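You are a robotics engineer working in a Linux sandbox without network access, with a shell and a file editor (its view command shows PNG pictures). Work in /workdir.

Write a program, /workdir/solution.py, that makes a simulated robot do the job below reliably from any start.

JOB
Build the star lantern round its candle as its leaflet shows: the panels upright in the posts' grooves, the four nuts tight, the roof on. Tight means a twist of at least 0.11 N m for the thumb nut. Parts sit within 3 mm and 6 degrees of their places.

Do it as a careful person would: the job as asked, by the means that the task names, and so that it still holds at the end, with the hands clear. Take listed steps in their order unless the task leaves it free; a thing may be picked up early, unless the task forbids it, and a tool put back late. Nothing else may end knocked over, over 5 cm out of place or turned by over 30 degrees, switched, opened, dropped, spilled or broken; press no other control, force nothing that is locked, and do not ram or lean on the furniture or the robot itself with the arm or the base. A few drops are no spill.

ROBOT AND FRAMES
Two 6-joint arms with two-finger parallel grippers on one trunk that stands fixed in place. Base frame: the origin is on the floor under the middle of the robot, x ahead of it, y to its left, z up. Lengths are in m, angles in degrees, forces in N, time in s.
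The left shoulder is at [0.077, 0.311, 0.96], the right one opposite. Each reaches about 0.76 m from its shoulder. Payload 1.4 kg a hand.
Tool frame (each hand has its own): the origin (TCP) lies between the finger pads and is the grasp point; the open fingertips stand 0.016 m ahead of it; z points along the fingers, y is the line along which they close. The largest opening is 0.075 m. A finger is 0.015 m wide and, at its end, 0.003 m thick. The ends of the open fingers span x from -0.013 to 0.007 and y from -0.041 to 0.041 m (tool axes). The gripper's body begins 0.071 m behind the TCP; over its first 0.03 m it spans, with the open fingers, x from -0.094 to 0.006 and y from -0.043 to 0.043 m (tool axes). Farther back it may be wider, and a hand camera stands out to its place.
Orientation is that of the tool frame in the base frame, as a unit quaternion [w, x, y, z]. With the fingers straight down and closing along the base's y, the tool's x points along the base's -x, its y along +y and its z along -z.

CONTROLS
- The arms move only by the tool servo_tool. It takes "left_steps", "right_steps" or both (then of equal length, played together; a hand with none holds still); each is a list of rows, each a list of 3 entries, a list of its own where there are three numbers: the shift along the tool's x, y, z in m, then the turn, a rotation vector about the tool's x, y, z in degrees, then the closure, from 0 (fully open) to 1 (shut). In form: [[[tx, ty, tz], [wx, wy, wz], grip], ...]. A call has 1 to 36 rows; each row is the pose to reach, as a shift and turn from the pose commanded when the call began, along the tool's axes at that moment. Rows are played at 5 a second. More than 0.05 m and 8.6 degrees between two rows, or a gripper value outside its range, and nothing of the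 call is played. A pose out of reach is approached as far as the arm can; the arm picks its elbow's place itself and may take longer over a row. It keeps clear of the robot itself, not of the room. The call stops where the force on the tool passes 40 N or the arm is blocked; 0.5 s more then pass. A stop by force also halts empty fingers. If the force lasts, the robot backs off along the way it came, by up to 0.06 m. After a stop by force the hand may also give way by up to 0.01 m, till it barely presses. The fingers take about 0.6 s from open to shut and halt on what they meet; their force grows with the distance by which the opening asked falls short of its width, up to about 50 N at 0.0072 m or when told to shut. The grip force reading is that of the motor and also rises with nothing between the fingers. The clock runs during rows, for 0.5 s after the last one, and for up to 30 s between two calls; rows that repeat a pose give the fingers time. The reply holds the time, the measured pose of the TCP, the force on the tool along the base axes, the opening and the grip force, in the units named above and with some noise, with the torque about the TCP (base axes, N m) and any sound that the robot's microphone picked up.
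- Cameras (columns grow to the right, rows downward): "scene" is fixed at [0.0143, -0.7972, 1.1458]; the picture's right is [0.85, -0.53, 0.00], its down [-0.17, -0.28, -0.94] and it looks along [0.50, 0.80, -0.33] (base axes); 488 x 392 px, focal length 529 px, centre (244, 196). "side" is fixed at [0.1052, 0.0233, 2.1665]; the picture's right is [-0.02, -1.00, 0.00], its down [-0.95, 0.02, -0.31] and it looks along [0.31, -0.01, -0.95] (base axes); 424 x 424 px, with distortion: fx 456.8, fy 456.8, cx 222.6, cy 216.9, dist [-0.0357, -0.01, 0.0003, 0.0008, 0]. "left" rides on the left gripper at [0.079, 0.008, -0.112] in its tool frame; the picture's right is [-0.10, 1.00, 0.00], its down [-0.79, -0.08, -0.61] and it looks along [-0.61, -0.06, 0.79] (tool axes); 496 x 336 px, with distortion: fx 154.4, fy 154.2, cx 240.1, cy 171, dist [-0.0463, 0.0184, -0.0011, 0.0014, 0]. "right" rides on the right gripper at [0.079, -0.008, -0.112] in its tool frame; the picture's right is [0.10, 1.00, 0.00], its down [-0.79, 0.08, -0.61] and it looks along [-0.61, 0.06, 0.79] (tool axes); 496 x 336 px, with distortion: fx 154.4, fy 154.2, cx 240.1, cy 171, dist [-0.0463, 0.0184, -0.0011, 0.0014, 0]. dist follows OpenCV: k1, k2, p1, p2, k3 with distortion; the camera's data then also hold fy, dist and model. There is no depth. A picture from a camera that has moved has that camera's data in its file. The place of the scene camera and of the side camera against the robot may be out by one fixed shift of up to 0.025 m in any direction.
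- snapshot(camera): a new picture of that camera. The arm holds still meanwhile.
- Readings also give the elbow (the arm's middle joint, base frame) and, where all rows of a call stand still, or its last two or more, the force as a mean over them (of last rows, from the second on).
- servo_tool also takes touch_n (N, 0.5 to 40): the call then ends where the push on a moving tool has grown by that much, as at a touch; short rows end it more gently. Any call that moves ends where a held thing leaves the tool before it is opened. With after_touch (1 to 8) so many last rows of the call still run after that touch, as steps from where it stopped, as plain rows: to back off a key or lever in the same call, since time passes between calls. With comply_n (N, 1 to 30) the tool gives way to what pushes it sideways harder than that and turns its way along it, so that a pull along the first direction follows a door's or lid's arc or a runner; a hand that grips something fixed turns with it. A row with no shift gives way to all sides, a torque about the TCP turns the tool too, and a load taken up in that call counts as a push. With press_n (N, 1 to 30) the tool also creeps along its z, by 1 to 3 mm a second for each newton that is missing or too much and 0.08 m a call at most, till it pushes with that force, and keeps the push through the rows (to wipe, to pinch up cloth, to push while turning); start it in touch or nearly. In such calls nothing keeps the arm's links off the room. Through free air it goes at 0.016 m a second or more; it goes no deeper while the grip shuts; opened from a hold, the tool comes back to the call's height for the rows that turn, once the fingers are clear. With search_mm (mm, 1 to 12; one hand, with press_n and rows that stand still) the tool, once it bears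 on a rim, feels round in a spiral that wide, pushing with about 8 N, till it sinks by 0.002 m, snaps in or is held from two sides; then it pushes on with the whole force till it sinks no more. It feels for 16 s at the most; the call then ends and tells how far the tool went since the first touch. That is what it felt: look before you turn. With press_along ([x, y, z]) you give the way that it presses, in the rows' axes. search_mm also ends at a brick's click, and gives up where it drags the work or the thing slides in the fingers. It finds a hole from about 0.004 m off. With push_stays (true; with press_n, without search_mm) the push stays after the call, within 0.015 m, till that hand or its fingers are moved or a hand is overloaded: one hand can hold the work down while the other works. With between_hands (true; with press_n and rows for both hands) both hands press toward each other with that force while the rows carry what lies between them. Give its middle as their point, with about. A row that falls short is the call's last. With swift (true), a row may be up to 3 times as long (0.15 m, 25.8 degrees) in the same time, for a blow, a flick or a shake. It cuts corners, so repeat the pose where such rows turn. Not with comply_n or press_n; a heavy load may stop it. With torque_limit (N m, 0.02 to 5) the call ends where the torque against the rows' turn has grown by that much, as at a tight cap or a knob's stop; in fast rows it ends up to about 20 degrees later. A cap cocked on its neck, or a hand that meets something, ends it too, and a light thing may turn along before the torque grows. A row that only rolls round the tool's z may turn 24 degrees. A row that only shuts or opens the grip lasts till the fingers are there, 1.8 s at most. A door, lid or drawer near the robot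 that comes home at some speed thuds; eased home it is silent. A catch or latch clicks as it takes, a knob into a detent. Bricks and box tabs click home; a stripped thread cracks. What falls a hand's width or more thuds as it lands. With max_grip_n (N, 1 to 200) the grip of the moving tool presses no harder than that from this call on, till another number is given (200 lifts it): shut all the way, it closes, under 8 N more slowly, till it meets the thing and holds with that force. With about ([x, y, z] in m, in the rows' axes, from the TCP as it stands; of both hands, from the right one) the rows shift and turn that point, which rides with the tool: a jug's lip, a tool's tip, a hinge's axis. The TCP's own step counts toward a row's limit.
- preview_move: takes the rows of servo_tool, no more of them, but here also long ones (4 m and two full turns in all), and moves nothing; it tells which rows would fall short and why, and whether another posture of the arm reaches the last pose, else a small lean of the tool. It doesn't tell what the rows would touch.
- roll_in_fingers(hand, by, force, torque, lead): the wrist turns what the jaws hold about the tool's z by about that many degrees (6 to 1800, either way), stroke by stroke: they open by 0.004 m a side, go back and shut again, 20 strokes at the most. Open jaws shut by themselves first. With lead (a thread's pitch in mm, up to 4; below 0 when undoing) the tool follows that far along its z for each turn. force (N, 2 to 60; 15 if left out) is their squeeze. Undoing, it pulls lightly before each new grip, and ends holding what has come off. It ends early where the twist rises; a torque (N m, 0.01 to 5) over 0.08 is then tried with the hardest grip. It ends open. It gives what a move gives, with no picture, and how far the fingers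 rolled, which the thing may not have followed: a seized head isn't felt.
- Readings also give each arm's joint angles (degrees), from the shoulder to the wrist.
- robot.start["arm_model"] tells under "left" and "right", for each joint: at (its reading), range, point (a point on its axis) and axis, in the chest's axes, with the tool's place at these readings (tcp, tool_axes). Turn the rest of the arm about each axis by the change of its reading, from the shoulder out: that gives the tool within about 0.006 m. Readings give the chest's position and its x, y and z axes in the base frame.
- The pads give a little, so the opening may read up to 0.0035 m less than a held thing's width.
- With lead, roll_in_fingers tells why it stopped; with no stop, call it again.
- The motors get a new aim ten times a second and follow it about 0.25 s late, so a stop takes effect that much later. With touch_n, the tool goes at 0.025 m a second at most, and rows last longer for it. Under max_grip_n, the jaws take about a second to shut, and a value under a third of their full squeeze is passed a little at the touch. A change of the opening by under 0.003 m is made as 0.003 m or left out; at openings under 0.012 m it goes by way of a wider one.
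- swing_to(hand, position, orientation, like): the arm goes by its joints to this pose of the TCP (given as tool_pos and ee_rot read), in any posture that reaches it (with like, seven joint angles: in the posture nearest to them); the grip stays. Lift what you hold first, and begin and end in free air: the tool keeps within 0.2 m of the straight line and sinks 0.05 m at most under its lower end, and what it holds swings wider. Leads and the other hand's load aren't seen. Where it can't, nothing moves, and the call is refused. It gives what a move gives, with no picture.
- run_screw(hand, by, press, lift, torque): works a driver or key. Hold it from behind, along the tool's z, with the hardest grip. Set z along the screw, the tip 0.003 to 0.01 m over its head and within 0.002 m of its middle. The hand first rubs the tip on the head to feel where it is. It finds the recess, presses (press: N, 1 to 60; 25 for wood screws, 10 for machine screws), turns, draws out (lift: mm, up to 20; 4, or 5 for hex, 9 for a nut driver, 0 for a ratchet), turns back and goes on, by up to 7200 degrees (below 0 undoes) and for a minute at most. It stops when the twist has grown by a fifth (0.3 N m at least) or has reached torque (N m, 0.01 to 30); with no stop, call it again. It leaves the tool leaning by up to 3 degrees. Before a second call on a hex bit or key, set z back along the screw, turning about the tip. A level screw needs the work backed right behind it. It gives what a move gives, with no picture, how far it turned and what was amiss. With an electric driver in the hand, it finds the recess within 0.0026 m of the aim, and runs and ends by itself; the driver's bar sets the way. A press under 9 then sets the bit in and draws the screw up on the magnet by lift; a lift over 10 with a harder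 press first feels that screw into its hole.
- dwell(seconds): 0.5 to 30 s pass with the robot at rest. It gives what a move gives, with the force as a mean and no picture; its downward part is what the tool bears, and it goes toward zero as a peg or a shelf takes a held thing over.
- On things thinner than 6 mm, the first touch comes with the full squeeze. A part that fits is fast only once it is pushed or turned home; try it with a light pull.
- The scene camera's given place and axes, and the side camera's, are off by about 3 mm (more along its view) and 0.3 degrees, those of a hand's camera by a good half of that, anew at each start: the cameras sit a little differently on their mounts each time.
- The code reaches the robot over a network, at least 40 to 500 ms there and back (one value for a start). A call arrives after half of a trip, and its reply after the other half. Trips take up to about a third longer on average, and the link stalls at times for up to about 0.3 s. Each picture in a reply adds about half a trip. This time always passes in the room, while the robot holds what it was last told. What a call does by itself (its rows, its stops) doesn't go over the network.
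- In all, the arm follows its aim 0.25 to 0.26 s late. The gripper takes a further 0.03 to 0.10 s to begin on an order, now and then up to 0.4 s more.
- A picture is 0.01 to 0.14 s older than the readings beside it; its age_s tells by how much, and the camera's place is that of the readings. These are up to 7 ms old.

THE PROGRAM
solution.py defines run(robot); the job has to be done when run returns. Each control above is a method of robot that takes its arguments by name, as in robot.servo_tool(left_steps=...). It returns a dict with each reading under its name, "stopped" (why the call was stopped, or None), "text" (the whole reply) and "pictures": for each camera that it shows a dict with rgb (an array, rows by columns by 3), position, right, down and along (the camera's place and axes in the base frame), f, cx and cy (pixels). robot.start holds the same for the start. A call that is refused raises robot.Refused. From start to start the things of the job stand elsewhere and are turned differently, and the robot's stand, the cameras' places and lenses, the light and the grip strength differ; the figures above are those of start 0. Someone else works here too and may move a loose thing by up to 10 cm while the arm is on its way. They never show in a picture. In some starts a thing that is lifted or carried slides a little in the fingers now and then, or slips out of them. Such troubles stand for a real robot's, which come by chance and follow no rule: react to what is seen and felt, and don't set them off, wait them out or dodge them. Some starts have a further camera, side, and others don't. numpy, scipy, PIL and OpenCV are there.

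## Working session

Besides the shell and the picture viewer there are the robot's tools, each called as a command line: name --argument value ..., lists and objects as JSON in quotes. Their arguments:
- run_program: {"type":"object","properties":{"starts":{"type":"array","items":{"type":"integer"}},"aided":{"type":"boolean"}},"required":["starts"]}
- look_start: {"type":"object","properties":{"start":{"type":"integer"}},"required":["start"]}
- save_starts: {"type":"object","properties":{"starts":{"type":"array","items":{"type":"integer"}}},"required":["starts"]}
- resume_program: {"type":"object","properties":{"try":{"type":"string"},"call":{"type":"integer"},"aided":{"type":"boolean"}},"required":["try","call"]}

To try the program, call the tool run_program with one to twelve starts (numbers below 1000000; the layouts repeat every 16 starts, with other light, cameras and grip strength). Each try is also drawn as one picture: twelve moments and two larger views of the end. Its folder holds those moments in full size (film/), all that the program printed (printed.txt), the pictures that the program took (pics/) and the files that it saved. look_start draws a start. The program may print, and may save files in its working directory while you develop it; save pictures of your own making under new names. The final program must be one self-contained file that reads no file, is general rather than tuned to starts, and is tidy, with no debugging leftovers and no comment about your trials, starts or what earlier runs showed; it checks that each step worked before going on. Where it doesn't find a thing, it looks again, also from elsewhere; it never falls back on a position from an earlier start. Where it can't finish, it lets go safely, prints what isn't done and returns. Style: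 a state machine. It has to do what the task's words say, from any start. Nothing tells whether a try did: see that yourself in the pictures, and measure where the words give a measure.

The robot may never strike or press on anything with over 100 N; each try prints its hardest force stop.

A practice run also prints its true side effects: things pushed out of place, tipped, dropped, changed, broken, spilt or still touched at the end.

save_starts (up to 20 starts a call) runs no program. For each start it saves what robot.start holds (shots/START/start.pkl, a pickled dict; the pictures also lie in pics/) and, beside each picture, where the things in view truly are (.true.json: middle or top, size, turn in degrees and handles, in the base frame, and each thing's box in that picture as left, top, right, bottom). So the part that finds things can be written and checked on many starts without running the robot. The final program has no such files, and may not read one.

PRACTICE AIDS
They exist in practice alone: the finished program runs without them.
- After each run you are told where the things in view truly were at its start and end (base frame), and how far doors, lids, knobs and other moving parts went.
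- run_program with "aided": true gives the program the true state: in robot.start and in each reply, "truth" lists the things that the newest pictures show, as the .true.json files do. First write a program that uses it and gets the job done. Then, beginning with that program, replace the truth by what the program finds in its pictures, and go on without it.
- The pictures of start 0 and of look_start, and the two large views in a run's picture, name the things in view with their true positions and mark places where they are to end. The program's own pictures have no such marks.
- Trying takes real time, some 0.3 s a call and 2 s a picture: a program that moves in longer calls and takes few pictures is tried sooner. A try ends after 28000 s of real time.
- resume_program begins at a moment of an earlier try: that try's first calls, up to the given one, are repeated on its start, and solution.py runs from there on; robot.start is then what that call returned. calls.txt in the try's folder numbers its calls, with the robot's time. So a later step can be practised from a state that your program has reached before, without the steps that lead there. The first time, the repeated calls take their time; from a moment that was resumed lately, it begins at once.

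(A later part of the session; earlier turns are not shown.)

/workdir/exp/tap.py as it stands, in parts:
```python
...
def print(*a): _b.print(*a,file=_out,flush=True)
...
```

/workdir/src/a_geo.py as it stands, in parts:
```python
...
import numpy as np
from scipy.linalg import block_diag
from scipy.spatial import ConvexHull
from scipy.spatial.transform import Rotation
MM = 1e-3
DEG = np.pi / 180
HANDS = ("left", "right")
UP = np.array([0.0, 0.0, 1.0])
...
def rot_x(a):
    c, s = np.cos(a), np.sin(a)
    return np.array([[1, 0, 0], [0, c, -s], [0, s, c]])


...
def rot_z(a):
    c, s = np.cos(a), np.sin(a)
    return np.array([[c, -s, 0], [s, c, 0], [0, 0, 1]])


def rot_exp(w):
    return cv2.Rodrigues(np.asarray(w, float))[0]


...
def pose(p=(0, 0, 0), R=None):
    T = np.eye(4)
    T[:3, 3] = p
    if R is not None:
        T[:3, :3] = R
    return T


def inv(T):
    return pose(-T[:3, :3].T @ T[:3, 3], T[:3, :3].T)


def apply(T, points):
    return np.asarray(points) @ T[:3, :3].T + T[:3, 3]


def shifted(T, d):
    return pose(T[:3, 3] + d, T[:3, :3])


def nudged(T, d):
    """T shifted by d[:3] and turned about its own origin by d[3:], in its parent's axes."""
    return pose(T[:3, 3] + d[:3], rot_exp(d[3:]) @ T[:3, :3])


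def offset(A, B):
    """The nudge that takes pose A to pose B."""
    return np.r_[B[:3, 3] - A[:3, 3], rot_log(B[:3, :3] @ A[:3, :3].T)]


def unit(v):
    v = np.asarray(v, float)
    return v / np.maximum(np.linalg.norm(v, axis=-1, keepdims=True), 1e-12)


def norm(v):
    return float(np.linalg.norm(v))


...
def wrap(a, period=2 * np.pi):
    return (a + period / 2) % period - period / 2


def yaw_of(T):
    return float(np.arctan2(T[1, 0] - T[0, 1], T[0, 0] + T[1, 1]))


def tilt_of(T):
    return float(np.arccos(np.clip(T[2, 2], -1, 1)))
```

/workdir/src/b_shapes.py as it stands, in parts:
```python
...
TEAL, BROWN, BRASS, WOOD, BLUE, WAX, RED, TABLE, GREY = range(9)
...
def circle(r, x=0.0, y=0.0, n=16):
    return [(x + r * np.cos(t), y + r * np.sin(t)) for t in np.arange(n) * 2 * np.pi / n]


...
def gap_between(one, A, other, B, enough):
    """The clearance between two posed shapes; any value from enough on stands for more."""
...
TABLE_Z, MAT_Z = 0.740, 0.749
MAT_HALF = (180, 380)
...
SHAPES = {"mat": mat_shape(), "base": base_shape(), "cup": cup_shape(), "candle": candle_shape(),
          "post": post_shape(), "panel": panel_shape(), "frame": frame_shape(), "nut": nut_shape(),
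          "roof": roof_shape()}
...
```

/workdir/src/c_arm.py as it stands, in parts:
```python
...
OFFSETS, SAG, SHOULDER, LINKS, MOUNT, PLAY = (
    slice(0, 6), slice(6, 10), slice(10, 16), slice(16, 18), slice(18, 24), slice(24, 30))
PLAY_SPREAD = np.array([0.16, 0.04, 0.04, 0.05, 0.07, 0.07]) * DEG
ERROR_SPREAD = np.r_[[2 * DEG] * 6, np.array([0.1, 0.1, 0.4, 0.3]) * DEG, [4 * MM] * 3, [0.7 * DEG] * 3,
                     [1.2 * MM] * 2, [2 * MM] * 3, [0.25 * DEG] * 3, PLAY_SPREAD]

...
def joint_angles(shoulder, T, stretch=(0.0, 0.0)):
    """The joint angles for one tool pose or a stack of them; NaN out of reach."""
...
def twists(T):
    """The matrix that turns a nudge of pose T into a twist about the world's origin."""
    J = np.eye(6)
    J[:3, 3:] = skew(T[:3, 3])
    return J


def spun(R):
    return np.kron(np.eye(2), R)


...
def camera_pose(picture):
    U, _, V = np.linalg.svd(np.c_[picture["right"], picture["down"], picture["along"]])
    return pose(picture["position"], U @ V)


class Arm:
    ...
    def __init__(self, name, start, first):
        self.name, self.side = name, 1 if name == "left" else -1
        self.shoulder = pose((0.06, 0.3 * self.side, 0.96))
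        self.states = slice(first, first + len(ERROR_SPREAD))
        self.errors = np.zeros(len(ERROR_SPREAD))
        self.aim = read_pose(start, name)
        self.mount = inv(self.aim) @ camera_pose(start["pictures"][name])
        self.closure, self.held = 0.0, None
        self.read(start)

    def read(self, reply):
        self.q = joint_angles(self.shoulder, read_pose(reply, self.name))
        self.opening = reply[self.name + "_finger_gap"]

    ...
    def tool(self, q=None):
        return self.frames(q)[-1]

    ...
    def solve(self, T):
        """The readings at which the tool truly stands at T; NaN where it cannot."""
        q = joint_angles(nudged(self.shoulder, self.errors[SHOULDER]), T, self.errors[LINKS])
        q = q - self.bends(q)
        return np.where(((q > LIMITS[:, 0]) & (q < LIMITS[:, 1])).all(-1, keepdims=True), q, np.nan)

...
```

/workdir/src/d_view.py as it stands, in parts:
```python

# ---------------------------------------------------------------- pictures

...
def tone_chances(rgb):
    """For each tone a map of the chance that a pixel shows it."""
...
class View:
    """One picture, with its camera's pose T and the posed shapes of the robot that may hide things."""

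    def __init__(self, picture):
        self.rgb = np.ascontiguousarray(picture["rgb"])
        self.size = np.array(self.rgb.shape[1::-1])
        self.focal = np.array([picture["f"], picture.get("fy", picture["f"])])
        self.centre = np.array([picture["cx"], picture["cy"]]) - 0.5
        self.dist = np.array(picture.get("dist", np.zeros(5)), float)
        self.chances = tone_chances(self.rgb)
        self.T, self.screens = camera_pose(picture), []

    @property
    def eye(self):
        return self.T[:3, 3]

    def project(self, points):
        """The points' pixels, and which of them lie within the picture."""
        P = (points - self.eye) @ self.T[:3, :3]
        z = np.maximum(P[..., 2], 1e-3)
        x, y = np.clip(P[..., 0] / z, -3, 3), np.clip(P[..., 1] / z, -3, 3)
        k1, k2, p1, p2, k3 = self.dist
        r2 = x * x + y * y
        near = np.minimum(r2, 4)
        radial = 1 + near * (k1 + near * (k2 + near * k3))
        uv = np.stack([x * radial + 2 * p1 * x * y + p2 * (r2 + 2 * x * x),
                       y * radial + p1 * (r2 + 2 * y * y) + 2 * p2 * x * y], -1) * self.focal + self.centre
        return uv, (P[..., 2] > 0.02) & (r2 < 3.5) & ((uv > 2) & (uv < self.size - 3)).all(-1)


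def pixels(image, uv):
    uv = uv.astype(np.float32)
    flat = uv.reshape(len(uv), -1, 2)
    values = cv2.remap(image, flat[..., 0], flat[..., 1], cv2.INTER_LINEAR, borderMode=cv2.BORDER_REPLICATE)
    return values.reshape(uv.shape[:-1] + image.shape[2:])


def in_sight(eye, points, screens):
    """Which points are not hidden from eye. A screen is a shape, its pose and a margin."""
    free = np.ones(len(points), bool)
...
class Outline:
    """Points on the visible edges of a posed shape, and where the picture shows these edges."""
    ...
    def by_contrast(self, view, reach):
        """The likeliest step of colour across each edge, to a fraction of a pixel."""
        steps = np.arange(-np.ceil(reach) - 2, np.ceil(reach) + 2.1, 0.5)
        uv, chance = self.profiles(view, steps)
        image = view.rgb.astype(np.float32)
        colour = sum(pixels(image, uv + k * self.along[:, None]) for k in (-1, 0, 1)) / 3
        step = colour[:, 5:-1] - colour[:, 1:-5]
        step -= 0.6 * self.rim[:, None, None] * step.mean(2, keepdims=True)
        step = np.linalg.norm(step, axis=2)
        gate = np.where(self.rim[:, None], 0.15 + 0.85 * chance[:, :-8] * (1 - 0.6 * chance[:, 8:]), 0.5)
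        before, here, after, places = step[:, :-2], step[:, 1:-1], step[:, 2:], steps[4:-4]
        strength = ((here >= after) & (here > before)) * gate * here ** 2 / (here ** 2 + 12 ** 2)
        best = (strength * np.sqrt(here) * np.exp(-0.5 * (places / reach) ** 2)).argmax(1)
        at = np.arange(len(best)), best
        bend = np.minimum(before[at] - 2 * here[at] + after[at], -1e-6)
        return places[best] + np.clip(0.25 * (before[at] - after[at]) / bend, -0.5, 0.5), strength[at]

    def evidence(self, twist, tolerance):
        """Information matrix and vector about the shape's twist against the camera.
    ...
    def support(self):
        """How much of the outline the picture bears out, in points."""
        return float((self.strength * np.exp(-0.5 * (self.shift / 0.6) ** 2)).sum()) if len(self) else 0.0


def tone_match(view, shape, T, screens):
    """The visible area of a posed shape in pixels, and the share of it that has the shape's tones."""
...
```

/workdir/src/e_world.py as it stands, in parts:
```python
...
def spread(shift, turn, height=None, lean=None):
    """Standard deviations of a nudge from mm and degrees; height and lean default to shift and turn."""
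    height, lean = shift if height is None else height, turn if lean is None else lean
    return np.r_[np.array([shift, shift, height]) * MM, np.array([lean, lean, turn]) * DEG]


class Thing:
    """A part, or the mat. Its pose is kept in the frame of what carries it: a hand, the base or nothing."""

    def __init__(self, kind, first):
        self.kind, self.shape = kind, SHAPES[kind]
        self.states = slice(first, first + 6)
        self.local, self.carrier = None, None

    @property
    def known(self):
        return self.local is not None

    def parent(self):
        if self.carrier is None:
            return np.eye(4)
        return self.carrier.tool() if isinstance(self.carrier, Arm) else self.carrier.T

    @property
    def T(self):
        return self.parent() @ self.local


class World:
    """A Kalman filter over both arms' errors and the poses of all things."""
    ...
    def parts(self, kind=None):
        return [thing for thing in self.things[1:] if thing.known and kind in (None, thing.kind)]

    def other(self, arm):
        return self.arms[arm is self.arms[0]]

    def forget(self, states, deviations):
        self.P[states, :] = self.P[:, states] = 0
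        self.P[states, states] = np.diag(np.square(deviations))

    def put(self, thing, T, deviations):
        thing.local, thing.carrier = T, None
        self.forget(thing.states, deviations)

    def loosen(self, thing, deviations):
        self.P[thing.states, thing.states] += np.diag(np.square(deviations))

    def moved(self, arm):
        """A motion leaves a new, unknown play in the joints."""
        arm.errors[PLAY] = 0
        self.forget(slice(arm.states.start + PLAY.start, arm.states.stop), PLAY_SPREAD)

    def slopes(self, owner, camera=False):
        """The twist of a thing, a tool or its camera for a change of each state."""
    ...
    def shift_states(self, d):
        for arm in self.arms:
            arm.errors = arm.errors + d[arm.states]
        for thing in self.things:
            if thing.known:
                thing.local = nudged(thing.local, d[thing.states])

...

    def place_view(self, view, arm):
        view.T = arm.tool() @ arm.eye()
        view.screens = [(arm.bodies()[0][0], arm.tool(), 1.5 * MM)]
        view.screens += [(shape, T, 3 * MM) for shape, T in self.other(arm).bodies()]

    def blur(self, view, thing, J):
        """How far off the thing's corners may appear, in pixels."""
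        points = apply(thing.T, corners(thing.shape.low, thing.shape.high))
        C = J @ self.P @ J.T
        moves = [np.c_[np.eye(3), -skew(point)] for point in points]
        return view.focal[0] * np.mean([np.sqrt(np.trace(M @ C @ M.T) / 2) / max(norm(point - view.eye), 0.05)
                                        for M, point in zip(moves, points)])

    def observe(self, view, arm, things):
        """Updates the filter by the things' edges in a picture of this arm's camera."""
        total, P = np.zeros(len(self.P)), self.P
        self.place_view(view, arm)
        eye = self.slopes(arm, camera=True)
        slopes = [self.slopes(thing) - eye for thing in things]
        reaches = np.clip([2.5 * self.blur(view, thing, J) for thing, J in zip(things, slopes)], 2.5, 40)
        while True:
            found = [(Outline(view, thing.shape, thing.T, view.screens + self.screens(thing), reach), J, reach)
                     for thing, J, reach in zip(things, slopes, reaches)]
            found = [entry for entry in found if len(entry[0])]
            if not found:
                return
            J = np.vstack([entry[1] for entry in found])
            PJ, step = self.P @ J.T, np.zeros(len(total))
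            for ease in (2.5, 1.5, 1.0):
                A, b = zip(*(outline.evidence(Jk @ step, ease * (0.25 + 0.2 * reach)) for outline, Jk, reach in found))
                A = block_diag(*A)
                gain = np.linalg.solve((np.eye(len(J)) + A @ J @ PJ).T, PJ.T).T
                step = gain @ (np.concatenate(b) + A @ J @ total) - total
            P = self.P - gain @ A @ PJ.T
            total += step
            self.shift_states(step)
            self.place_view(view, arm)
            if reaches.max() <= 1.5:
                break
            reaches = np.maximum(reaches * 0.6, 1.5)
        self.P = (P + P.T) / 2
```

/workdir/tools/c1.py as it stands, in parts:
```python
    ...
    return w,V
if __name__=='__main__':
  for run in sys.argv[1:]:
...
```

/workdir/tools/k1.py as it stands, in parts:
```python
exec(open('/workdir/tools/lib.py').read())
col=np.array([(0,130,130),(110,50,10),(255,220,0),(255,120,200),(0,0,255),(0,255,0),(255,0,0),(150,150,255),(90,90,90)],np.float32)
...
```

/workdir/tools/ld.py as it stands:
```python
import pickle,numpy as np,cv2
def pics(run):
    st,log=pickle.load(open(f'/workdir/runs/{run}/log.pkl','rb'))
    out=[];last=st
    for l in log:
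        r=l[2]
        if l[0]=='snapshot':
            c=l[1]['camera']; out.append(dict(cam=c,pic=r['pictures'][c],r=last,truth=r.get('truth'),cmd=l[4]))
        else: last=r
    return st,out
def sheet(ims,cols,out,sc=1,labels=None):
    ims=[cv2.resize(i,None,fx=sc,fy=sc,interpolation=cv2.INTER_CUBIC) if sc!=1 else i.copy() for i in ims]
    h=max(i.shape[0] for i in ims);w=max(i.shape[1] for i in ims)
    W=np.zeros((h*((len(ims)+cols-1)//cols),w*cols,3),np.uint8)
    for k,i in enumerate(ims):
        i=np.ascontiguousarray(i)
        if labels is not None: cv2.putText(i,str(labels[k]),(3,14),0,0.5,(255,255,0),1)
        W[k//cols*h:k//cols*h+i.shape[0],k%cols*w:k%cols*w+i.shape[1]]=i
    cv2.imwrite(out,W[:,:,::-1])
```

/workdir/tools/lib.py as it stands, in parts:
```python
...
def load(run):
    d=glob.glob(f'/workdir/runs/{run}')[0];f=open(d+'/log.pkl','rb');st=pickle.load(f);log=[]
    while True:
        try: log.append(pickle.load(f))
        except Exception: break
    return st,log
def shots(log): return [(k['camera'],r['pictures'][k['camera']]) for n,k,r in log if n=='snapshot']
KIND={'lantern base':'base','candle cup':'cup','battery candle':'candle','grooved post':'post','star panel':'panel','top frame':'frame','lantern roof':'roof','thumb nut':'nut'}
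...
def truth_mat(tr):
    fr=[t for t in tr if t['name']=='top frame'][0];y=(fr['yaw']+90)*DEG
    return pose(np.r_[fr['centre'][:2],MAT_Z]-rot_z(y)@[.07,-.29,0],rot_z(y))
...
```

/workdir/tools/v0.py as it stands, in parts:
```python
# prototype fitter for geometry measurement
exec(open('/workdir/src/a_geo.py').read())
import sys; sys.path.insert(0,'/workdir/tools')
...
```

View /workdir/view/a.png

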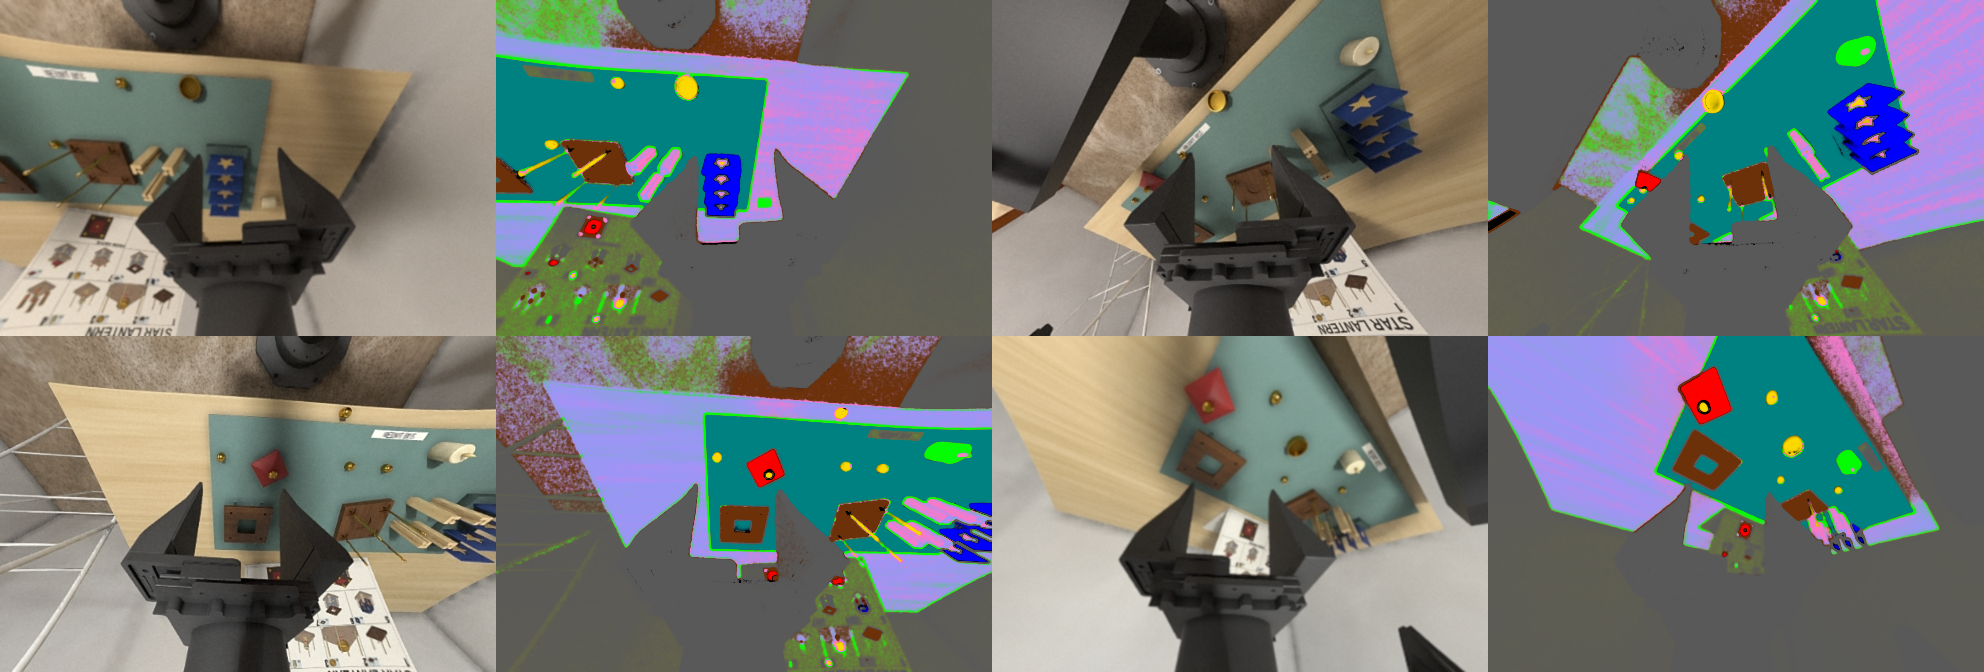

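```bash
cd /workdir && python - <<'EOF'
p='src/c_arm.py';s=open(p).read()
s=s.replace('''ERROR_SPREAD = np.r_[[2 * DEG] * 6, np.array([0.1, 0.1, 0.4, 0.3]) * DEG, [4 * MM] * 3, [0.7 * DEG] * 3,
''','''USUAL_SAG = np.array([0.0, 0.0, 0.5, 0.35]) * DEG
ERROR_SPREAD = np.r_[[2 * DEG] * 6, np.array([0.1, 0.1, 0.3, 0.3]) * DEG, [6 * MM] * 3, [0.7 * DEG] * 3,
''')
s=s.replace('''        self.errors = np.zeros(len(ERROR_SPREAD))
''','''        self.errors = np.zeros(len(ERROR_SPREAD))
        self.errors[SAG] = USUAL_SAG
''')
open(p,'w').write(s)

p='src/d_view.py';s=open(p).read()
s=s.replace('''    """One picture, with its camera's pose T and the posed shapes of the robot that may hide things."""

    def __init__(self, picture):
''','''    """One picture, with its camera's pose T and the posed shapes of the robot that may hide things."""

    def __init__(self, picture, arm=None, stance=()):
        self.arm, self.stance = arm, stance
''')
s=s.replace('''(r2 < 3.5) & ((uv > 2) & (uv < self.size - 3)).all(-1)
''','''(r2 < 3.5) & ((uv > 2) & (uv < self.size - 3)).all(-1)

    def open_part(self, screens, level, step=2):
        """A map of where the camera sees down to the given level past all screens."""
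        u, v = np.meshgrid(*(np.arange(0, n, step) + (step - 1) / 2 for n in self.size))
        K = np.array([[self.focal[0], 0, self.centre[0]], [0, self.focal[1], self.centre[1]], [0, 0, 1]])
        rays = cv2.undistortPoints(np.c_[u.ravel(), v.ravel()][:, None], K, self.dist)[:, 0]
        rays = np.c_[rays, np.ones(len(rays))] @ self.T[:3, :3].T
        points = self.eye + rays * ((self.eye[2] - level) / np.maximum(-rays[:, 2:], 0.2))
        free = in_sight(self.eye, points, screens).reshape(u.shape).astype(np.float32)
        return cv2.resize(free, None, fx=step, fy=step)[:self.size[1], :self.size[0]]
''')
s=s.replace("self.chances = tone_chances(self.rgb)","self.image, self.chances = self.rgb.astype(np.float32), tone_chances(self.rgb)")
s=s.replace('''        image = view.rgb.astype(np.float32)
        colour = sum(pixels(image,''','''        colour = sum(pixels(view.image,''')
open(p,'w').write(s)

p='src/e_world.py';s=open(p).read()
s=s.replace('''Its pose is kept in the frame of what carries it: a hand, the base or nothing."""''','''Its pose is kept in the frame of what carries it: the mat, a hand or the base."""''')
s=s.replace('''        thing.local, thing.carrier = T, None
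        self.forget''','''        thing.carrier = None if thing is self.mat else self.mat
        thing.local = inv(thing.parent()) @ T
        self.forget''')
s=s.replace('''    def place_view(self, view, arm):
        view.T = arm.tool() @ arm.eye()
''','''    def view(self, picture, arm):
        """A hand camera's picture, with how both arms stand in it."""
        arm.q = joint_angles(arm.shoulder, camera_pose(picture) @ inv(arm.mount))
        view = View(picture, arm, [(each.q, each.opening) for each in self.arms])
        self.place_view(view)
        return view

    def calibrate(self, views, doubt):
        """Goes through earlier views once more, with a share of the first doubt about the arms."""
        now = [(arm.q, arm.opening) for arm in self.arms]
        for arm in self.arms:
            self.forget(arm.states, doubt * ERROR_SPREAD)
        for view in views:
            self.stand(view.stance)
            self.observe(view, [self.mat] + self.parts())
        self.stand(now)

    def stand(self, stance):
        for arm, (arm.q, arm.opening) in zip(self.arms, stance):
            self.moved(arm)

    def place_view(self, view):
        arm = view.arm
        view.T = arm.tool() @ arm.eye()
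''')
s=s.replace('''    def observe(self, view, arm, things):
        """Updates the filter by the things' edges in a picture of this arm's camera."""''','''    def observe(self, view, things):
        """Updates the filter by the things' edges in a hand camera's picture."""''')
s=s.replace("self.place_view(view, arm)","self.place_view(view)").replace("eye = self.slopes(arm, camera=True)","eye = self.slopes(view.arm, camera=True)")
open(p,'w').write(s)
EOF
cat > src/f_find.py <<'EOF'


# ---------------------------------------------------------------- finding things

CELL = 4 * MM


def tone_volume(views, masks, T, low, high, levels, tone):
    """The chance of a tone on a grid in frame T, as a mean over the views that see each cell."""
    axes = [np.arange(a, b, CELL) for a, b in zip(low, high)] + [levels]
    points = apply(T, np.stack(np.meshgrid(*axes, indexing="ij"), -1)).reshape(len(axes[0]), -1, 3)
    total, weights = 0, 1e-3
    for view, mask in zip(views, masks):
        uv, good = view.project(points)
        weight = good * pixels(mask, uv) * np.minimum(0.25 / np.linalg.norm(points - view.eye, axis=2), 1) ** 2
        total, weights = total + weight * pixels(view.chances[tone], uv), weights + weight
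    shape = [len(axis) for axis in axes]
    return (total / weights).reshape(shape).astype(np.float32), weights.reshape(shape)


def find_mat(views):
    """A first, rough pose of the mat: the place where a rectangle of its size covers the most teal."""
    low, high, best = (-0.1, -0.9), (1.1, 0.9), (0, None)
    masks = [view.open_part(view.screens, MAT_Z) * (1 - view.chances[GREY]) for view in views]
    for yaw in np.arange(-20, 21, 2.5) * DEG:
        T = pose((0, 0, MAT_Z), rot_z(yaw))
        teal, weights = tone_volume(views, masks, T, low, high, [0.0], TEAL)
        vote = ((teal - 0.3) * (weights > 0.01))[..., 0].astype(np.float32)
        score = cv2.boxFilter(vote, -1, tuple(int(2 * half * MM / CELL) | 1 for half in MAT_HALF[::-1]))
        cell = np.unravel_index(score.argmax(), score.shape)
        if score.max() > max(best[0], 0.1):
            best = score.max(), T @ pose([*(low + CELL * np.array(cell)), 0])
    return best[1]


def rest_table():
    """Per kind the ways it can rest: its turn, the period of its yaw, and the yaw steps worth trying."""
    up, side, over = np.eye(3), rot_x(np.pi / 2), rot_x(np.pi)
    table = {"base": [(up, 90, 9)], "frame": [(up, 90, 9)],
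             "panel": [(up, 180, 18), (side, 360, 24)],
             "roof": [(up, 90, 6), (rot_x(124.7 * DEG), 360, 18)],
             "post": [(up, 360, 24), (side, 360, 24), (side @ rot_z(np.pi / 2), 360, 24),
                      (side @ rot_z(np.pi), 360, 24)],
             "candle": [(up, 0, 1), (side, 360, 18)],
             "cup": [(up, 0, 1), (over, 0, 1), (side, 360, 12)],
             "nut": [(up, 0, 1), (side, 360, 12), (over, 0, 1)]}
    return {kind: [(R, [rot_z(period * DEG * k / steps) @ R for k in range(steps)]) for R, period, steps in rests]
            for kind, rests in table.items()}


RESTS = rest_table()
MAIN_TONE = {"base": BROWN, "frame": BROWN, "panel": BLUE, "roof": RED, "post": WOOD, "candle": WAX,
             "cup": BRASS, "nut": BRASS}
FLAT, ANYHOW = spread(3, 8, 0.05, 0.05), spread(3, 8, 3, 8)


def ground(points):
    """The height of what lies under points in the mat's frame: the mat, the rack or the table."""
    x, y = points[..., 0] / MM, points[..., 1] / MM
    on_mat = (np.abs(x) < MAT_HALF[0]) & (np.abs(y) < MAT_HALF[1])
    on_rack = (np.abs(x - 42) < 85) & (np.abs(y - 300) < 47)
    on_rails = (np.abs(x - 70) < 70) & (np.abs(np.abs(y + 290) - 30) < 4)
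    return np.select([on_rack, on_rails, on_mat], [17 * MM, 9 * MM, 0], TABLE_Z - MAT_Z)


def dropped(kind, R, middle):
    """The pose, in the mat's frame, of a part turned by R and let down with its middle over a point."""
    shape = SHAPES[kind]
    T = pose(np.r_[middle[:2], 0] - R @ shape.centre, R)
    points = apply(T, shape.wire)
    heights = ground(points)
    if kind == "panel" and R[2, 2] > 0.9:
        heights = np.minimum(heights, 4 * MM)
    return shifted(T, UP * (heights - points[:, 2]).max())


class Finder:
    """Looks for parts in a set of views. All its poses are in the mat's frame."""

    def __init__(self, world, views):
        self.world, self.views, self.mat = world, views, world.mat.T

    def nearest(self, point, count):
        point = apply(self.mat, point)
        seeing = [view for view in self.views if view.project(point)[1]
                  and in_sight(view.eye, point[None], view.screens)[0]]
        return sorted(seeing, key=lambda view: norm(view.eye - point))[:count]

    def guesses(self, kind, low, high):
        """Places where a part's tone fills its shape, best first, each with a turn for every way to rest."""
        shape, tone = SHAPES[kind], MAIN_TONE[kind]
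        skin = shape.skin[shape.skin[:, 6] == tone, :3]
        skin = (skin[::len(skin) // 40] - shape.centre) * 0.85
        levels = np.arange(-4, 2.1 * np.linalg.norm(skin, axis=1).max() / MM + 12, 7) * MM
        screens = [(s, T, max(grow, 1.5 * MM)) for s, T, grow in self.world.screens() if grow > 0]
        masks = [view.open_part(view.screens + screens, self.mat[2, 3]) for view in self.views]
        volume = tone_volume(self.views, masks, self.mat, low, high, levels, tone)[0]
        pad, (nx, ny) = int(shape.radius / CELL) + 2, volume.shape[:2]
        volume = np.pad(np.moveaxis(volume, 2, 0), ((0, 0), (pad, pad), (pad, pad)))
        scores = []
        for _, turns in RESTS[kind]:
            maps = []
            for R in turns:
                points = skin @ R.T
                cells = np.round(points[:, :2] / CELL).astype(int) + pad
                height = points[:, 2] - ((shape.tips - shape.centre) @ R[2]).min()
                layers = np.abs(height[:, None] - levels).argmin(1)
                maps.append(sum(volume[k, i:i + nx, j:j + ny] for (i, j), k in zip(cells, layers)) / len(skin))
            scores.append(np.array(maps))
        best = np.max([maps.max(0) for maps in scores], axis=0)
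        best = cv2.GaussianBlur(best, (0, 0), 1)
        while best.max() > 0.3:
            i, j = np.unravel_index(best.argmax(), best.shape)
            near = np.s_[max(i - 2, 0):i + 3, max(j - 2, 0):j + 3]
            turns = [[turns[k] for k in np.nonzero(top >= top.max() - 0.04)[0]]
                     for (_, turns), maps in zip(RESTS[kind], scores)
                     for top in [maps[(slice(None),) + near].max((1, 2))] if top.max() > 0.7 * best.max()]
            yield low + CELL * np.array([i, j]), sum(turns, [])
            cv2.circle(best, (int(j), int(i)), max(int(0.55 * shape.radius / CELL), 4), 0, -1)

    def refine(self, shape, T, deviations, views, reaches):
        """Draws a pose to the edges in the views."""
        screens = self.world.screens()
        for reach in reaches:
            W = self.mat @ T
            middle = pose(apply(T, shape.centre))
            J = twists(self.mat @ middle) @ spun(self.mat[:3, :3]) * deviations
            outlines = [o for o in (Outline(view, shape, W, view.screens + screens, reach) for view in views) if len(o)]
            step = np.zeros(6)
            for ease in (2.5, 1.0) if outlines else ():
                A, b = map(sum, zip(*(o.evidence(J @ step, ease * (0.4 + 0.2 * reach)) for o in outlines)))
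                step = np.linalg.solve(J.T @ A @ J + np.eye(6), J.T @ b)
            T = nudged(middle, step * deviations) @ inv(middle) @ T
        return T

    def merit(self, shape, T, views):
        """How well the views bear a pose out: a sum to compare poses by, and the shares of edge and tone."""
        screens, W = self.world.screens(), self.mat @ T
        borne = points = matched = area = 1e-6
        for view in views:
            outline = Outline(view, shape, W, view.screens + screens, 1.5)
            seen, share = tone_match(view, shape, W, view.screens + screens)
            borne, points = borne + outline.support(), points + len(outline)
            matched, area = matched + seen * share, area + seen
        return borne - 0.25 * points + (matched - 0.5 * area) / 12, borne / (points + 10), matched / (area + 30)

    def settle(self, kind, middle, turns):
        """The best pose of a part near a point: its merit, the pose, and whether it rests flat."""
        shape, views = SHAPES[kind], self.nearest(np.r_[middle, 0.01], 6)
        tried = []
        for R in turns:
            T = self.refine(shape, dropped(kind, R, middle), FLAT, views[:3], (9, 5, 3))
            T = dropped(kind, T[:3, :3], apply(T, shape.centre))
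            tried.append((self.merit(shape, T, views[:3])[0], T))
        found = []
        for _, T in sorted(tried, key=lambda entry: -entry[0])[:4]:
            T = self.refine(shape, T, FLAT, views, (3, 2, 1.5))
            found.append((self.merit(shape, T, views), T, True))
        merit, T, _ = max(found, key=lambda entry: entry[0][0])
        starts = [T]
        under = ground(apply(T, shape.centre) + 1.2 * shape.radius * np.c_[circle(1), np.zeros(16)])
        if np.ptp(under) > 0:
            slope = unit(np.cross(UP, np.r_[(under.mean() - under) @ np.array(circle(1)), 0]))
            starts += [dropped(kind, rot_exp(slope * lean * DEG) @ R, apply(T, shape.centre))
                       for lean in (14, 30) for R in (T[:3, :3], rot_z(yaw_of(T)))]
        for start in starts:
            leaning = self.refine(shape, start, ANYHOW, views, (5, 3, 2, 1.5, 1.5))
            more = self.merit(shape, leaning, views)
            found.append(((more[0] - 0.1 * abs(merit[0]) - 3, *more[1:]), leaning, False))
        return max(found, key=lambda entry: entry[0][0])

    def find(self, kind, low, high):
        """Puts the missing parts of a kind where the views show them, within a window on the table."""
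        world, shape = self.world, SHAPES[kind]
        for thing in [thing for thing in world.things if thing.kind == kind and not thing.known]:
            found = []
            for middle, turns in itertools.islice(self.guesses(kind, np.array(low), high), 4):
                (merit, edges, tones), T, flat = self.settle(kind, middle, turns)
                free = all(gap_between(shape, self.mat @ T, other.shape, other.T, 0) > -3 * MM for other in world.parts())
                print("guess", kind, middle, len(turns), round(merit), round(edges, 2), round(tones, 2), flat, free)
                if edges > 0.3 and tones > 0.55 and free:
                    found.append((merit, T, flat))
                    if edges > 0.45 and tones > 0.7 and kind not in ("base", "frame"):
                        break
            if not found:
                return
            _, T, flat = max(found, key=lambda entry: entry[0])
            world.put(thing, self.mat @ T, (FLAT if flat else ANYHOW) / 2)
EOF
cat > tools/b1.py <<'EOF'
exec(open('/workdir/tools/lib.py').read())
def boot(run):
    st,log=load(run);w=World(st)
    V=[w.view(st['pictures'][a.name],a) for a in w.arms]
    T=find_mat(V+[View(p) for n,p in st['pictures'].items() if n not in HANDS])
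    tm=truth_mat(st['truth']);print(run,'mat0',(offset(tm,T)*[1e3,1e3,1e3,57,57,57]).round(1))
    w.put(w.mat,T,spread(15,2,5,0.001))
    for v in V: w.observe(v,[w.mat])
    for n,k,r in log:
        if n=='snapshot':
            if k['camera'] in HANDS:
                a=w.arms[HANDS.index(k['camera'])];w.moved(a);V.append(w.view(r['pictures'][a.name],a));w.observe(V[-1],[w.mat])
        else:
            for a in w.arms: a.read(r)
    def sup(): print(' sup',*[round(o.support()/max(len(o),1)*10) for v in V for o in [Outline(v,w.mat.shape,w.mat.T,v.screens+w.screens(w.mat),1.5)]],(offset(tm,w.mat.T)*[1e3,1e3,1e3,57,57,57]).round(1))
    sup()
    for d in (1,.3):
        w.loosen(w.mat,spread(5,.5,3,.001));w.calibrate(V,d);sup()
    return st,w,V
if __name__=='__main__':
  for run in sys.argv[1:]:
    t0=time.time();st,w,V=boot(run);print(' t',time.time()-t0)
    pickle.dump((st['truth'],w,V),open(f'/tmp/boot_{run}.pkl','wb'))
EOF
export OMP_NUM_THREADS=1 OPENBLAS_NUM_THREADS=1; rm /tmp/fit_*; python tools/b1.py $(cd runs; ls -d 006*)
```

```text
006_start16 mat0 [ 5. 14.  0.  0.  0.  0.]
 sup 3 2 1 2 2 4 5 3 3 3 5 5 6 6 7 6 6 6 [5.  7.3 0.2 0.  0.  0.8]
 sup 3 4 4 6 7 8 8 6 5 6 5 6 6 6 7 6 6 6 [ 3.5  7.4 -0.3  0.   0.   0.5]
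 sup 4 5 6 7 7 8 8 6 5 6 5 6 6 6 7 6 6 6 [ 3.4  7.5 -0.3  0.   0.   0.5]
 t 2.8320810794830322
006_start17 mat0 [-3.7 10.1  0.   0.   0.   0.5]
 sup 3 4 4 4 7 4 5 4 3 4 4 5 6 6 6 5 5 5 [-5.1  7.5  0.3  0.   0.   0.3]
 sup 4 5 6 6 8 8 8 7 5 6 4 6 6 6 6 5 5 5 [-5.3  7.5  1.4  0.   0.   0.3]
 sup 4 5 6 6 8 8 8 7 5 6 4 6 6 6 6 5 5 5 [-5.4  7.5  1.6  0.   0.   0.3]
 t 2.6857192516326904
006_start19 mat0 [ 0.3 18.6  0.   0.   0.   1.5]
 sup 1 1 0 4 7 8 5 5 3 4 3 5 7 6 6 6 5 6 [-12.6   2.    0.6   0.    0.    0.4]
 sup 4 5 5 7 8 8 8 7 5 7 5 6 7 6 7 6 5 6 [-12.6   1.7   1.5   0.    0.    0.4]
 sup 4 5 6 7 9 8 8 7 5 7 5 6 7 6 7 6 5 6 [-12.7   1.7   1.7   0.    0.    0.4]
 t 3.0586209297180176
006_start20 mat0 [ 3.6 12.4  0.   0.   0.   2.5]
 sup 3 4 3 2 6 5 3 4 3 3 4 6 6 6 7 4 5 5 [ 0.   4.6 -2.5 -0.   0.   0.7]
 sup 4 4 3 4 6 5 5 5 3 5 4 6 5 6 7 5 5 5 [ 0.3  4.2 -2.5 -0.   0.   0.6]
 sup 4 3 2 3 4 3 4 3 2 4 5 6 6 6 7 5 5 5 [ 0.3  4.1 -2.  -0.   0.   0.6]
 t 3.4388206005096436
006_start21 mat0 [ 1. 16.  0.  0.  0.  0.]
 sup 2 1 2 4 7 6 6 6 4 6 4 5 6 6 6 5 5 4 [-8.5  3.5  0.2  0.   0.   0.2]
 sup 4 4 6 6 8 8 7 8 5 6 4 6 6 6 7 5 5 4 [-8.7  3.5  0.4  0.   0.   0.2]
 sup 4 4 6 6 8 8 7 8 5 6 4 6 6 6 6 5 5 4 [-8.7  3.5  0.4  0.   0.   0.2]
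 t 2.98236083984375
006_start22 mat0 [5. 4. 0. 0. 0. 0.]
 sup 1 2 2 3 5 3 3 2 2 1 4 5 5 6 4 6 6 6 [-6.6  4.1  0.5  0.   0.   0.4]
 sup 6 5 7 7 9 8 8 7 5 7 6 8 7 8 7 6 6 6 [-6.8  4.2  0.7  0.   0.   0.5]
 sup 6 5 7 7 9 8 8 7 5 7 6 8 7 8 7 6 6 6 [-6.8  4.3  0.7  0.   0.   0.5]
 t 3.100708484649658
006_start23 mat0 [-0.1  8.8  0.   0.   0.   1. ]
 sup 2 2 4 5 5 5 5 5 4 3 5 5 6 6 7 6 6 5 [ 3.4  0.2  0.9 -0.   0.  -0.5]
 sup 5 5 6 7 8 7 7 7 6 7 5 6 6 6 7 6 6 5 [ 3.3 -0.   1.9  0.   0.  -0.5]
 sup 5 5 7 7 9 7 8 7 5 6 5 6 7 7 7 6 6 5 [ 3.3 -0.   2.2  0.   0.  -0.5]
 t 3.2880284786224365
006_start24 mat0 [3. 0. 0. 0. 0. 0.]
 sup 1 3 3 5 6 6 4 4 3 4 3 4 5 4 5 6 4 5 [13.2 -2.9  0.5  0.   0.  -0.1]
 sup 4 5 5 7 8 8 8 5 4 6 4 4 6 5 6 6 4 5 [13.1 -3.2  0.   0.   0.  -0.1]
 sup 4 5 5 7 8 8 8 7 4 6 4 4 6 5 6 6 4 5 [13.1 -3.2 -0.   0.   0.  -0.1]
 t 2.8623063564300537
006_start25 mat0 [ 6.9 11.8  0.   0.   0.   1. ]
 sup 0 1 3 4 5 5 7 4 4 4 4 4 6 6 7 6 6 6 [ 0.7  1.1  1.   0.   0.  -0.3]
 sup 5 5 6 7 8 8 7 7 5 6 5 6 7 7 7 6 6 6 [ 0.7  1.   1.4  0.   0.  -0.3]
 sup 5 5 6 7 8 8 8 7 5 7 5 6 7 7 7 6 6 6 [ 0.7  1.   1.5  0.   0.  -0.3]
 t 3.130718946456909
006_start26 mat0 [-5.9  4.3  0.   0.   0.  -1. ]
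 sup 4 3 3 4 6 4 4 3 3 3 5 6 6 7 6 5 6 6 [-6.4  2.9  0.5 -0.   0.   0.2]
 sup 5 4 5 6 7 7 7 7 5 6 5 7 6 7 7 6 6 6 [-6.5  2.9  1.5 -0.   0.   0.2]
 sup 5 4 6 6 7 7 7 6 5 6 5 7 6 7 7 6 6 6 [-6.5  2.9  1.9 -0.   0.   0.3]
 t 3.6101295948028564
006_start27 mat0 [-1. -2.  0.  0.  0.  0.]
 sup 4 1 0 2 1 1 1 1 2 0 1 2 4 5 2 3 4 4 [-1.  -7.3  0.5  0.   0.  -0.8]
 sup 2 0 0 3 2 2 2 1 1 3 4 6 6 5 6 4 5 6 [ 1.7 -8.5  3.8  0.   0.  -1.1]
 sup 6 5 7 6 7 5 6 7 5 6 5 7 7 5 6 4 5 6 [ 1.8 -8.6  4.2  0.   0.  -1.1]
 t 3.0973660945892334
006_start34 mat0 [3. 0. 0. 0. 0. 0.]
 sup 4 4 5 6 8 7 7 5 5 5 4 6 6 6 7 5 5 5 [3.9 0.3 2.4 0.  0.  0. ]
 sup 5 6 6 7 8 8 9 7 6 7 5 6 6 6 7 6 6 5 [3.9 0.4 3.1 0.  0.  0. ]
 sup 5 6 7 7 9 8 9 7 6 7 5 6 6 6 7 6 6 5 [3.8 0.5 3.4 0.  0.  0. ]
 t 3.089775323867798
```

```bash
cd /workdir && python - <<'EOF'
p='src/e_world.py';s=open(p).read()
a=s.index("    def calibrate(");b=s.index("    def place_view(")
s=s[:a]+'''    def calibrate(self, views, doubt, together):
        """Goes through earlier views once more, with a share of the first doubt about the arms."""
        now = [(arm.q, arm.opening) for arm in self.arms]
        for arm in self.arms:
            self.forget(arm.states, doubt * ERROR_SPREAD)
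        for some in [views] if together else [[view] for view in views]:
            self.observe(some, [self.mat] + self.parts())
            for arm in self.arms:
                self.moved(arm)
        for arm, (arm.q, arm.opening) in zip(self.arms, now):
            self.moved(arm)

'''+s[b:]
s=s.replace('''        arm = view.arm
        view.T =''','''        for arm, (q, opening) in zip(self.arms, view.stance):
            arm.q, arm.opening = q, opening
        arm = view.arm
        view.T =''')
s=s.replace('''        for arm, (arm.q, arm.opening) in zip(self.arms, now):
            self.moved(arm)
''','''        self.stand(now)
''').replace('''        now = [(arm.q, arm.opening) for arm in self.arms]
''','''        now = self.stance()
''').replace("View(picture, arm, [(each.q, each.opening) for each in self.arms])","View(picture, arm, self.stance())")
s=s.replace('''        for arm, (q, opening) in zip(self.arms, view.stance):
            arm.q, arm.opening = q, opening
''','''        self.stand(view.stance)
''').replace('''    def view(self''','''    def stance(self):
        return [(arm.q, arm.opening) for arm in self.arms]

    def stand(self, stance):
        for arm, (q, opening) in zip(self.arms, stance):
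            arm.q, arm.opening = q, opening

    def view(self''')
a=s.index("    def observe(")
s=s[:a]+'''    def observe(self, views, things):
        """Updates the filter by the things' edges in hand cameras' pictures, from coarse to fine."""
        total, slopes, reaches = np.zeros(len(self.P)), {}, {}
        for view in views:
            self.place_view(view)
            eye = self.slopes(view.arm, camera=True)
            for thing in things:
                slopes[view, thing] = self.slopes(thing) - eye
                reaches[view, thing] = np.clip(2.5 * self.blur(view, thing, slopes[view, thing]), 2.5, 40)
        while reaches:
            found = [(Outline(view, thing.shape, thing.T, view.screens + self.screens(thing), reach),
                      slopes[view, thing], reach) for (view, thing), reach in reaches.items()]
            step = np.zeros(len(total))
            for ease in (2.5, 1.5, 1.0):
                information, pull = np.zeros(self.P.shape), np.zeros(len(total))
                for outline, J, reach in found:
                    if len(outline):
                        A, b = outline.evidence(J @ step, ease * (0.25 + 0.2 * reach))
                        information, pull = information + J.T @ A @ J, pull + J.T @ b
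                P = np.linalg.solve(np.eye(len(total)) + self.P @ information, self.P)
                step = P @ (pull + information @ total) - total
            total += step
            self.shift_states(step)
            for view in views:
                self.place_view(view)
            if max(reaches.values()) <= 1.5:
                self.P = (P + P.T) / 2
                break
            reaches = {key: max(reach * 0.65, 1.5) for key, reach in reaches.items()}
'''
open(p,'w').write(s)
p='src/a_geo.py';s=open(p).read()
s=s.replace("from scipy.linalg import block_diag\n","")
open(p,'w').write(s)
p='tools/b1.py';s=open(p).read()
s=s.replace("    for v in V: w.observe(v,[w.mat])\n","").replace(";w.observe(V[-1],[w.mat])","").replace("    sup()\n","")
s=s.replace("for d in (1,.3):","for d,tog in ((1,1),(.3,1),(.1,0)):").replace("w.calibrate(V,d)","w.calibrate(V,d,tog)").replace("spread(5,.5,3,.001)","spread(5,.5,3,.001)*d")
open(p,'w').write(s)
EOF
export OMP_NUM_THREADS=1 OPENBLAS_NUM_THREADS=1; python tools/b1.py $(cd runs; ls -d 006*) | grep -v mat0
```

```text
 sup 4 5 6 6 7 6 9 7 4 6 5 5 6 4 6 6 5 5 [ 0.6  5.4 -1.2 -0.   0.   0.3]
 sup 4 5 6 6 7 6 9 7 4 6 5 5 6 4 6 6 5 6 [ 0.5  5.5 -1.2 -0.   0.   0.3]
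 sup 4 5 6 7 7 7 9 6 5 6 5 6 6 6 7 6 5 6 [ 0.7  6.5 -1.2  0.   0.   0.4]
 t 4.398475170135498
 sup 4 5 6 5 8 7 6 7 5 6 4 5 6 6 6 5 4 5 [-5.8  6.7  0.2  0.   0.   0.3]
 sup 4 5 6 5 8 6 6 7 5 6 4 5 6 6 6 5 4 5 [-5.9  6.5  0.6  0.   0.   0.2]
 sup 4 5 6 6 8 8 8 7 5 6 4 6 6 6 6 5 5 5 [-5.5  6.4  1.2  0.   0.   0.2]
 t 4.472915887832642
 sup 4 4 6 6 8 7 7 6 4 6 5 5 7 5 6 6 5 5 [-12.8   3.2   1.    0.    0.    0.7]
 sup 4 4 6 6 8 7 7 6 4 6 5 5 7 5 6 6 5 5 [-13.    3.    1.8   0.    0.    0.6]
 sup 5 5 6 7 8 8 8 7 4 7 5 6 7 6 7 6 5 6 [-13.    3.5   2.3  -0.    0.    0.6]
 t 3.2836389541625977
 sup 5 4 6 5 7 6 6 7 4 6 5 6 6 7 7 5 5 5 [-3.3  4.9 -1.3 -0.   0.   0.7]
 sup 5 4 6 5 7 6 6 7 4 6 5 6 7 7 7 5 5 5 [-3.2  4.8 -1.5 -0.   0.   0.7]
 sup 5 4 6 5 7 7 6 7 5 6 5 7 7 7 7 5 6 5 [-3.1  4.3 -1.2  0.   0.   0.7]
 t 3.6081838607788086
 sup 4 5 6 6 8 6 6 8 4 5 4 5 6 6 6 5 4 4 [-8.2  4.2 -3.5  0.   0.   0.4]
 sup 4 5 6 6 8 6 6 8 4 5 4 5 6 6 6 5 4 4 [-8.2  4.1 -4.   0.   0.   0.4]
 sup 4 5 6 6 8 8 7 8 5 6 4 6 6 6 6 5 5 4 [-8.   3.7 -3.8  0.   0.   0.3]
 t 4.137485027313232
 sup 6 5 7 7 8 7 8 7 5 6 6 7 7 6 7 6 5 6 [-6.6  6.3 -1.4 -0.   0.   0.7]
 sup 6 6 7 7 8 7 8 7 5 6 6 7 7 6 7 6 5 6 [-6.5  6.5 -1.8 -0.   0.   0.8]
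 sup 6 5 7 7 9 8 8 7 5 6 6 7 7 7 7 6 6 6 [-6.6  6.6 -1.3  0.  -0.   0.7]
 t 3.6390764713287354
 sup 4 5 6 6 9 7 7 7 5 5 5 5 6 6 7 6 6 5 [ 3.9 -2.1  0.9 -0.   0.  -0.7]
 sup 4 5 6 6 9 7 7 7 5 5 5 5 6 6 7 6 6 5 [ 3.8 -1.9  0.9 -0.   0.  -0.7]
 sup 5 5 7 7 8 7 8 6 5 6 5 6 7 7 7 6 6 5 [ 4.1 -1.6  1.6  0.   0.  -0.7]
 t 3.231870174407959
 sup 4 5 5 7 7 8 8 6 4 6 4 3 6 5 6 5 4 4 [11.4 -1.  -0.7  0.   0.   0.1]
 sup 4 5 5 7 7 8 8 7 4 6 4 3 6 5 6 5 4 4 [11.3 -1.  -1.   0.   0.   0.1]
 sup 4 5 5 7 8 8 8 6 4 6 4 4 7 5 6 5 4 5 [11.7 -1.1 -1.1 -0.  -0.   0.1]
 t 3.724858045578003
 sup 5 5 6 7 8 7 8 7 5 6 5 5 7 5 7 6 6 5 [ 1.2  1.4 -0.8  0.   0.  -0.3]
 sup 5 5 6 7 8 7 8 7 5 6 5 5 7 5 7 6 6 5 [ 1.3  1.5 -1.  -0.   0.  -0.3]
 sup 5 5 6 7 8 8 8 6 5 6 5 5 7 7 7 6 6 6 [ 1.2  1.2 -0.7  0.  -0.  -0.3]
 t 3.6645987033843994
 sup 5 4 5 6 7 5 7 7 5 6 5 6 6 7 7 6 5 5 [-7.3  2.9 -1.4 -0.   0.   0.2]
 sup 5 4 5 6 7 6 7 7 5 6 5 7 6 7 7 6 5 5 [-7.3  3.  -1.5 -0.   0.   0.3]
 sup 5 4 5 7 8 7 7 7 5 6 5 7 7 7 7 6 6 6 [-7.4  2.6 -0.9  0.   0.   0.2]
 t 3.8796560764312744
 sup 6 5 7 3 7 5 6 6 4 5 5 6 6 5 6 4 5 5 [ 2.7 -8.1  1.9  0.   0.  -1.1]
 sup 6 5 7 3 7 5 6 6 4 5 5 6 6 5 6 4 5 5 [ 2.8 -8.2  1.8  0.   0.  -1.1]
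 sup 6 5 7 5 7 5 6 7 5 6 5 7 7 5 6 4 5 6 [ 3.2 -8.5  2.   0.   0.  -1.1]
 t 2.996213912963867
 sup 5 6 7 6 8 6 8 6 5 6 5 5 6 5 7 5 5 5 [4.  0.6 1.7 0.  0.  0.2]
 sup 5 6 7 6 9 6 8 6 5 6 5 5 6 5 7 6 5 5 [4.  0.7 1.6 0.  0.  0.2]
 sup 5 6 7 7 9 8 9 7 6 7 5 6 6 6 7 6 6 5 [ 4.   0.5  1.7  0.  -0.   0.1]
 t 3.0198075771331787
```

```bash
cd /workdir && cat > tools/f1.py <<'EOF'
exec(open('/workdir/tools/lib.py').read())
import builtins
G=[]
def print(*a): G.append(a)
for run in sys.argv[1:]:
    tr,w,V=pickle.load(open(f'/tmp/boot_{run}.pkl','rb'));t0=time.time();G.clear()
    F=Finder(w,V[2:])
    for k in ('panel','roof','frame','base','post','candle','cup','nut'): F.find(k,(-.212,-.56),(.18,.56))
    t1=time.time();w.calibrate(V,.1,False)
    tm=truth_mat(tr);o=f'{run} t {t1-t0:.0f} {time.time()-t1:.0f} missing {[t.kind for t in w.things if not t.known]}'
    for t in tr:
        k=KIND[t['name']];c=apply(inv(tm),t['centre']);P=w.parts(k)
        if not P: continue
        p=min(P,key=lambda p:norm(apply(p.local,p.shape.centre)-c));e=(apply(p.local,p.shape.centre)-c)*1e3
        dy=np.degrees(wrap(yaw_of(p.local)+yaw_of(tm)-t['yaw']*DEG,{'post':360,'panel':180}.get(k,90)*DEG)) if k not in('nut','cup','candle') else 0
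        dt=np.degrees(tilt_of(p.T))-t['tilt']
        if norm(e[:2])>2 or abs(dy)>3 or abs(dt)>4: o+=f'\n    {k} {e.round(1)} yaw {dy:.0f} tilt {dt:.0f} (true {t["tilt"]})'
    builtins.print(o)
    if len(sys.argv)==2:
        for g in G: builtins.print(*g)
    pickle.dump((tr,w,V),open(f'/tmp/found_{run}.pkl','wb'))
EOF
export OMP_NUM_THREADS=1 OPENBLAS_NUM_THREADS=1; python tools/f1.py 006_start16
```

```text
006_start16 t 50 1 missing ['base', 'post', 'panel', 'post', 'panel', 'post', 'panel', 'post', 'panel']
guess panel [0.048 0.328] 12 -7 0.08 0.9 True True
guess panel [0.08  0.328] 22 -11 0.07 0.72 False True
guess panel [0.016 0.328] 16 -13 0.11 0.83 False True
guess panel [0.076 0.276] 15 -17 0.08 0.82 False True
guess roof [-0.116 -0.372] 5 -1 0.13 0.79 False True
guess roof [-0.092 -0.376] 8 -6 0.09 0.68 False True
guess roof [-0.108 -0.396] 6 196 0.45 0.87 False True
guess frame [ 0.04 -0.12] 9 243 0.27 0.85 False True
guess frame [ 0.076 -0.296] 6 624 0.53 0.91 True True
guess frame [ 0.06 -0.16] 5 -126 0.06 0.55 True True
guess frame [-0.004 -0.124] 3 -113 0.06 0.6 False True
guess base [ 0.028 -0.12 ] 3 351 0.3 0.83 True True
guess base [ 0.068 -0.16 ] 4 -236 0.06 0.49 True True
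guess base [ 0.064 -0.076] 3 -227 0.09 0.55 False True
guess base [ 0.012 -0.176] 6 -360 0.06 0.41 True False
guess post [-0.028  0.452] 75 -23 0.04 0.79 True True
guess post [-0.032  0.428] 69 -10 0.09 0.78 False True
guess post [-0.032  0.476] 92 -26 0.03 0.77 True True
guess post [-0.028  0.5  ] 96 -25 0.03 0.77 True True
guess candle [-0.124  0.348] 11 104 0.48 0.85 True True
guess cup [-0.104 -0.02 ] 13 90 0.43 0.8 True True
guess cup [-0.116 -0.032] 14 89 0.43 0.8 True True
guess cup [-0.12  -0.016] 9 22 0.2 0.81 False True
guess cup [-0.1   -0.036] 14 89 0.43 0.8 True True
guess nut [-0.096 -0.268] 9 75 0.67 0.84 True True
guess nut [-0.076  0.104] 9 67 0.61 0.79 True True
guess nut [-0.076 -0.088] 10 60 0.58 0.74 True True
guess nut [-0.076  0.104] 8 34 0.45 0.76 True True
guess nut [-0.188 -0.06 ] 7 55 0.5 0.79 False True
```

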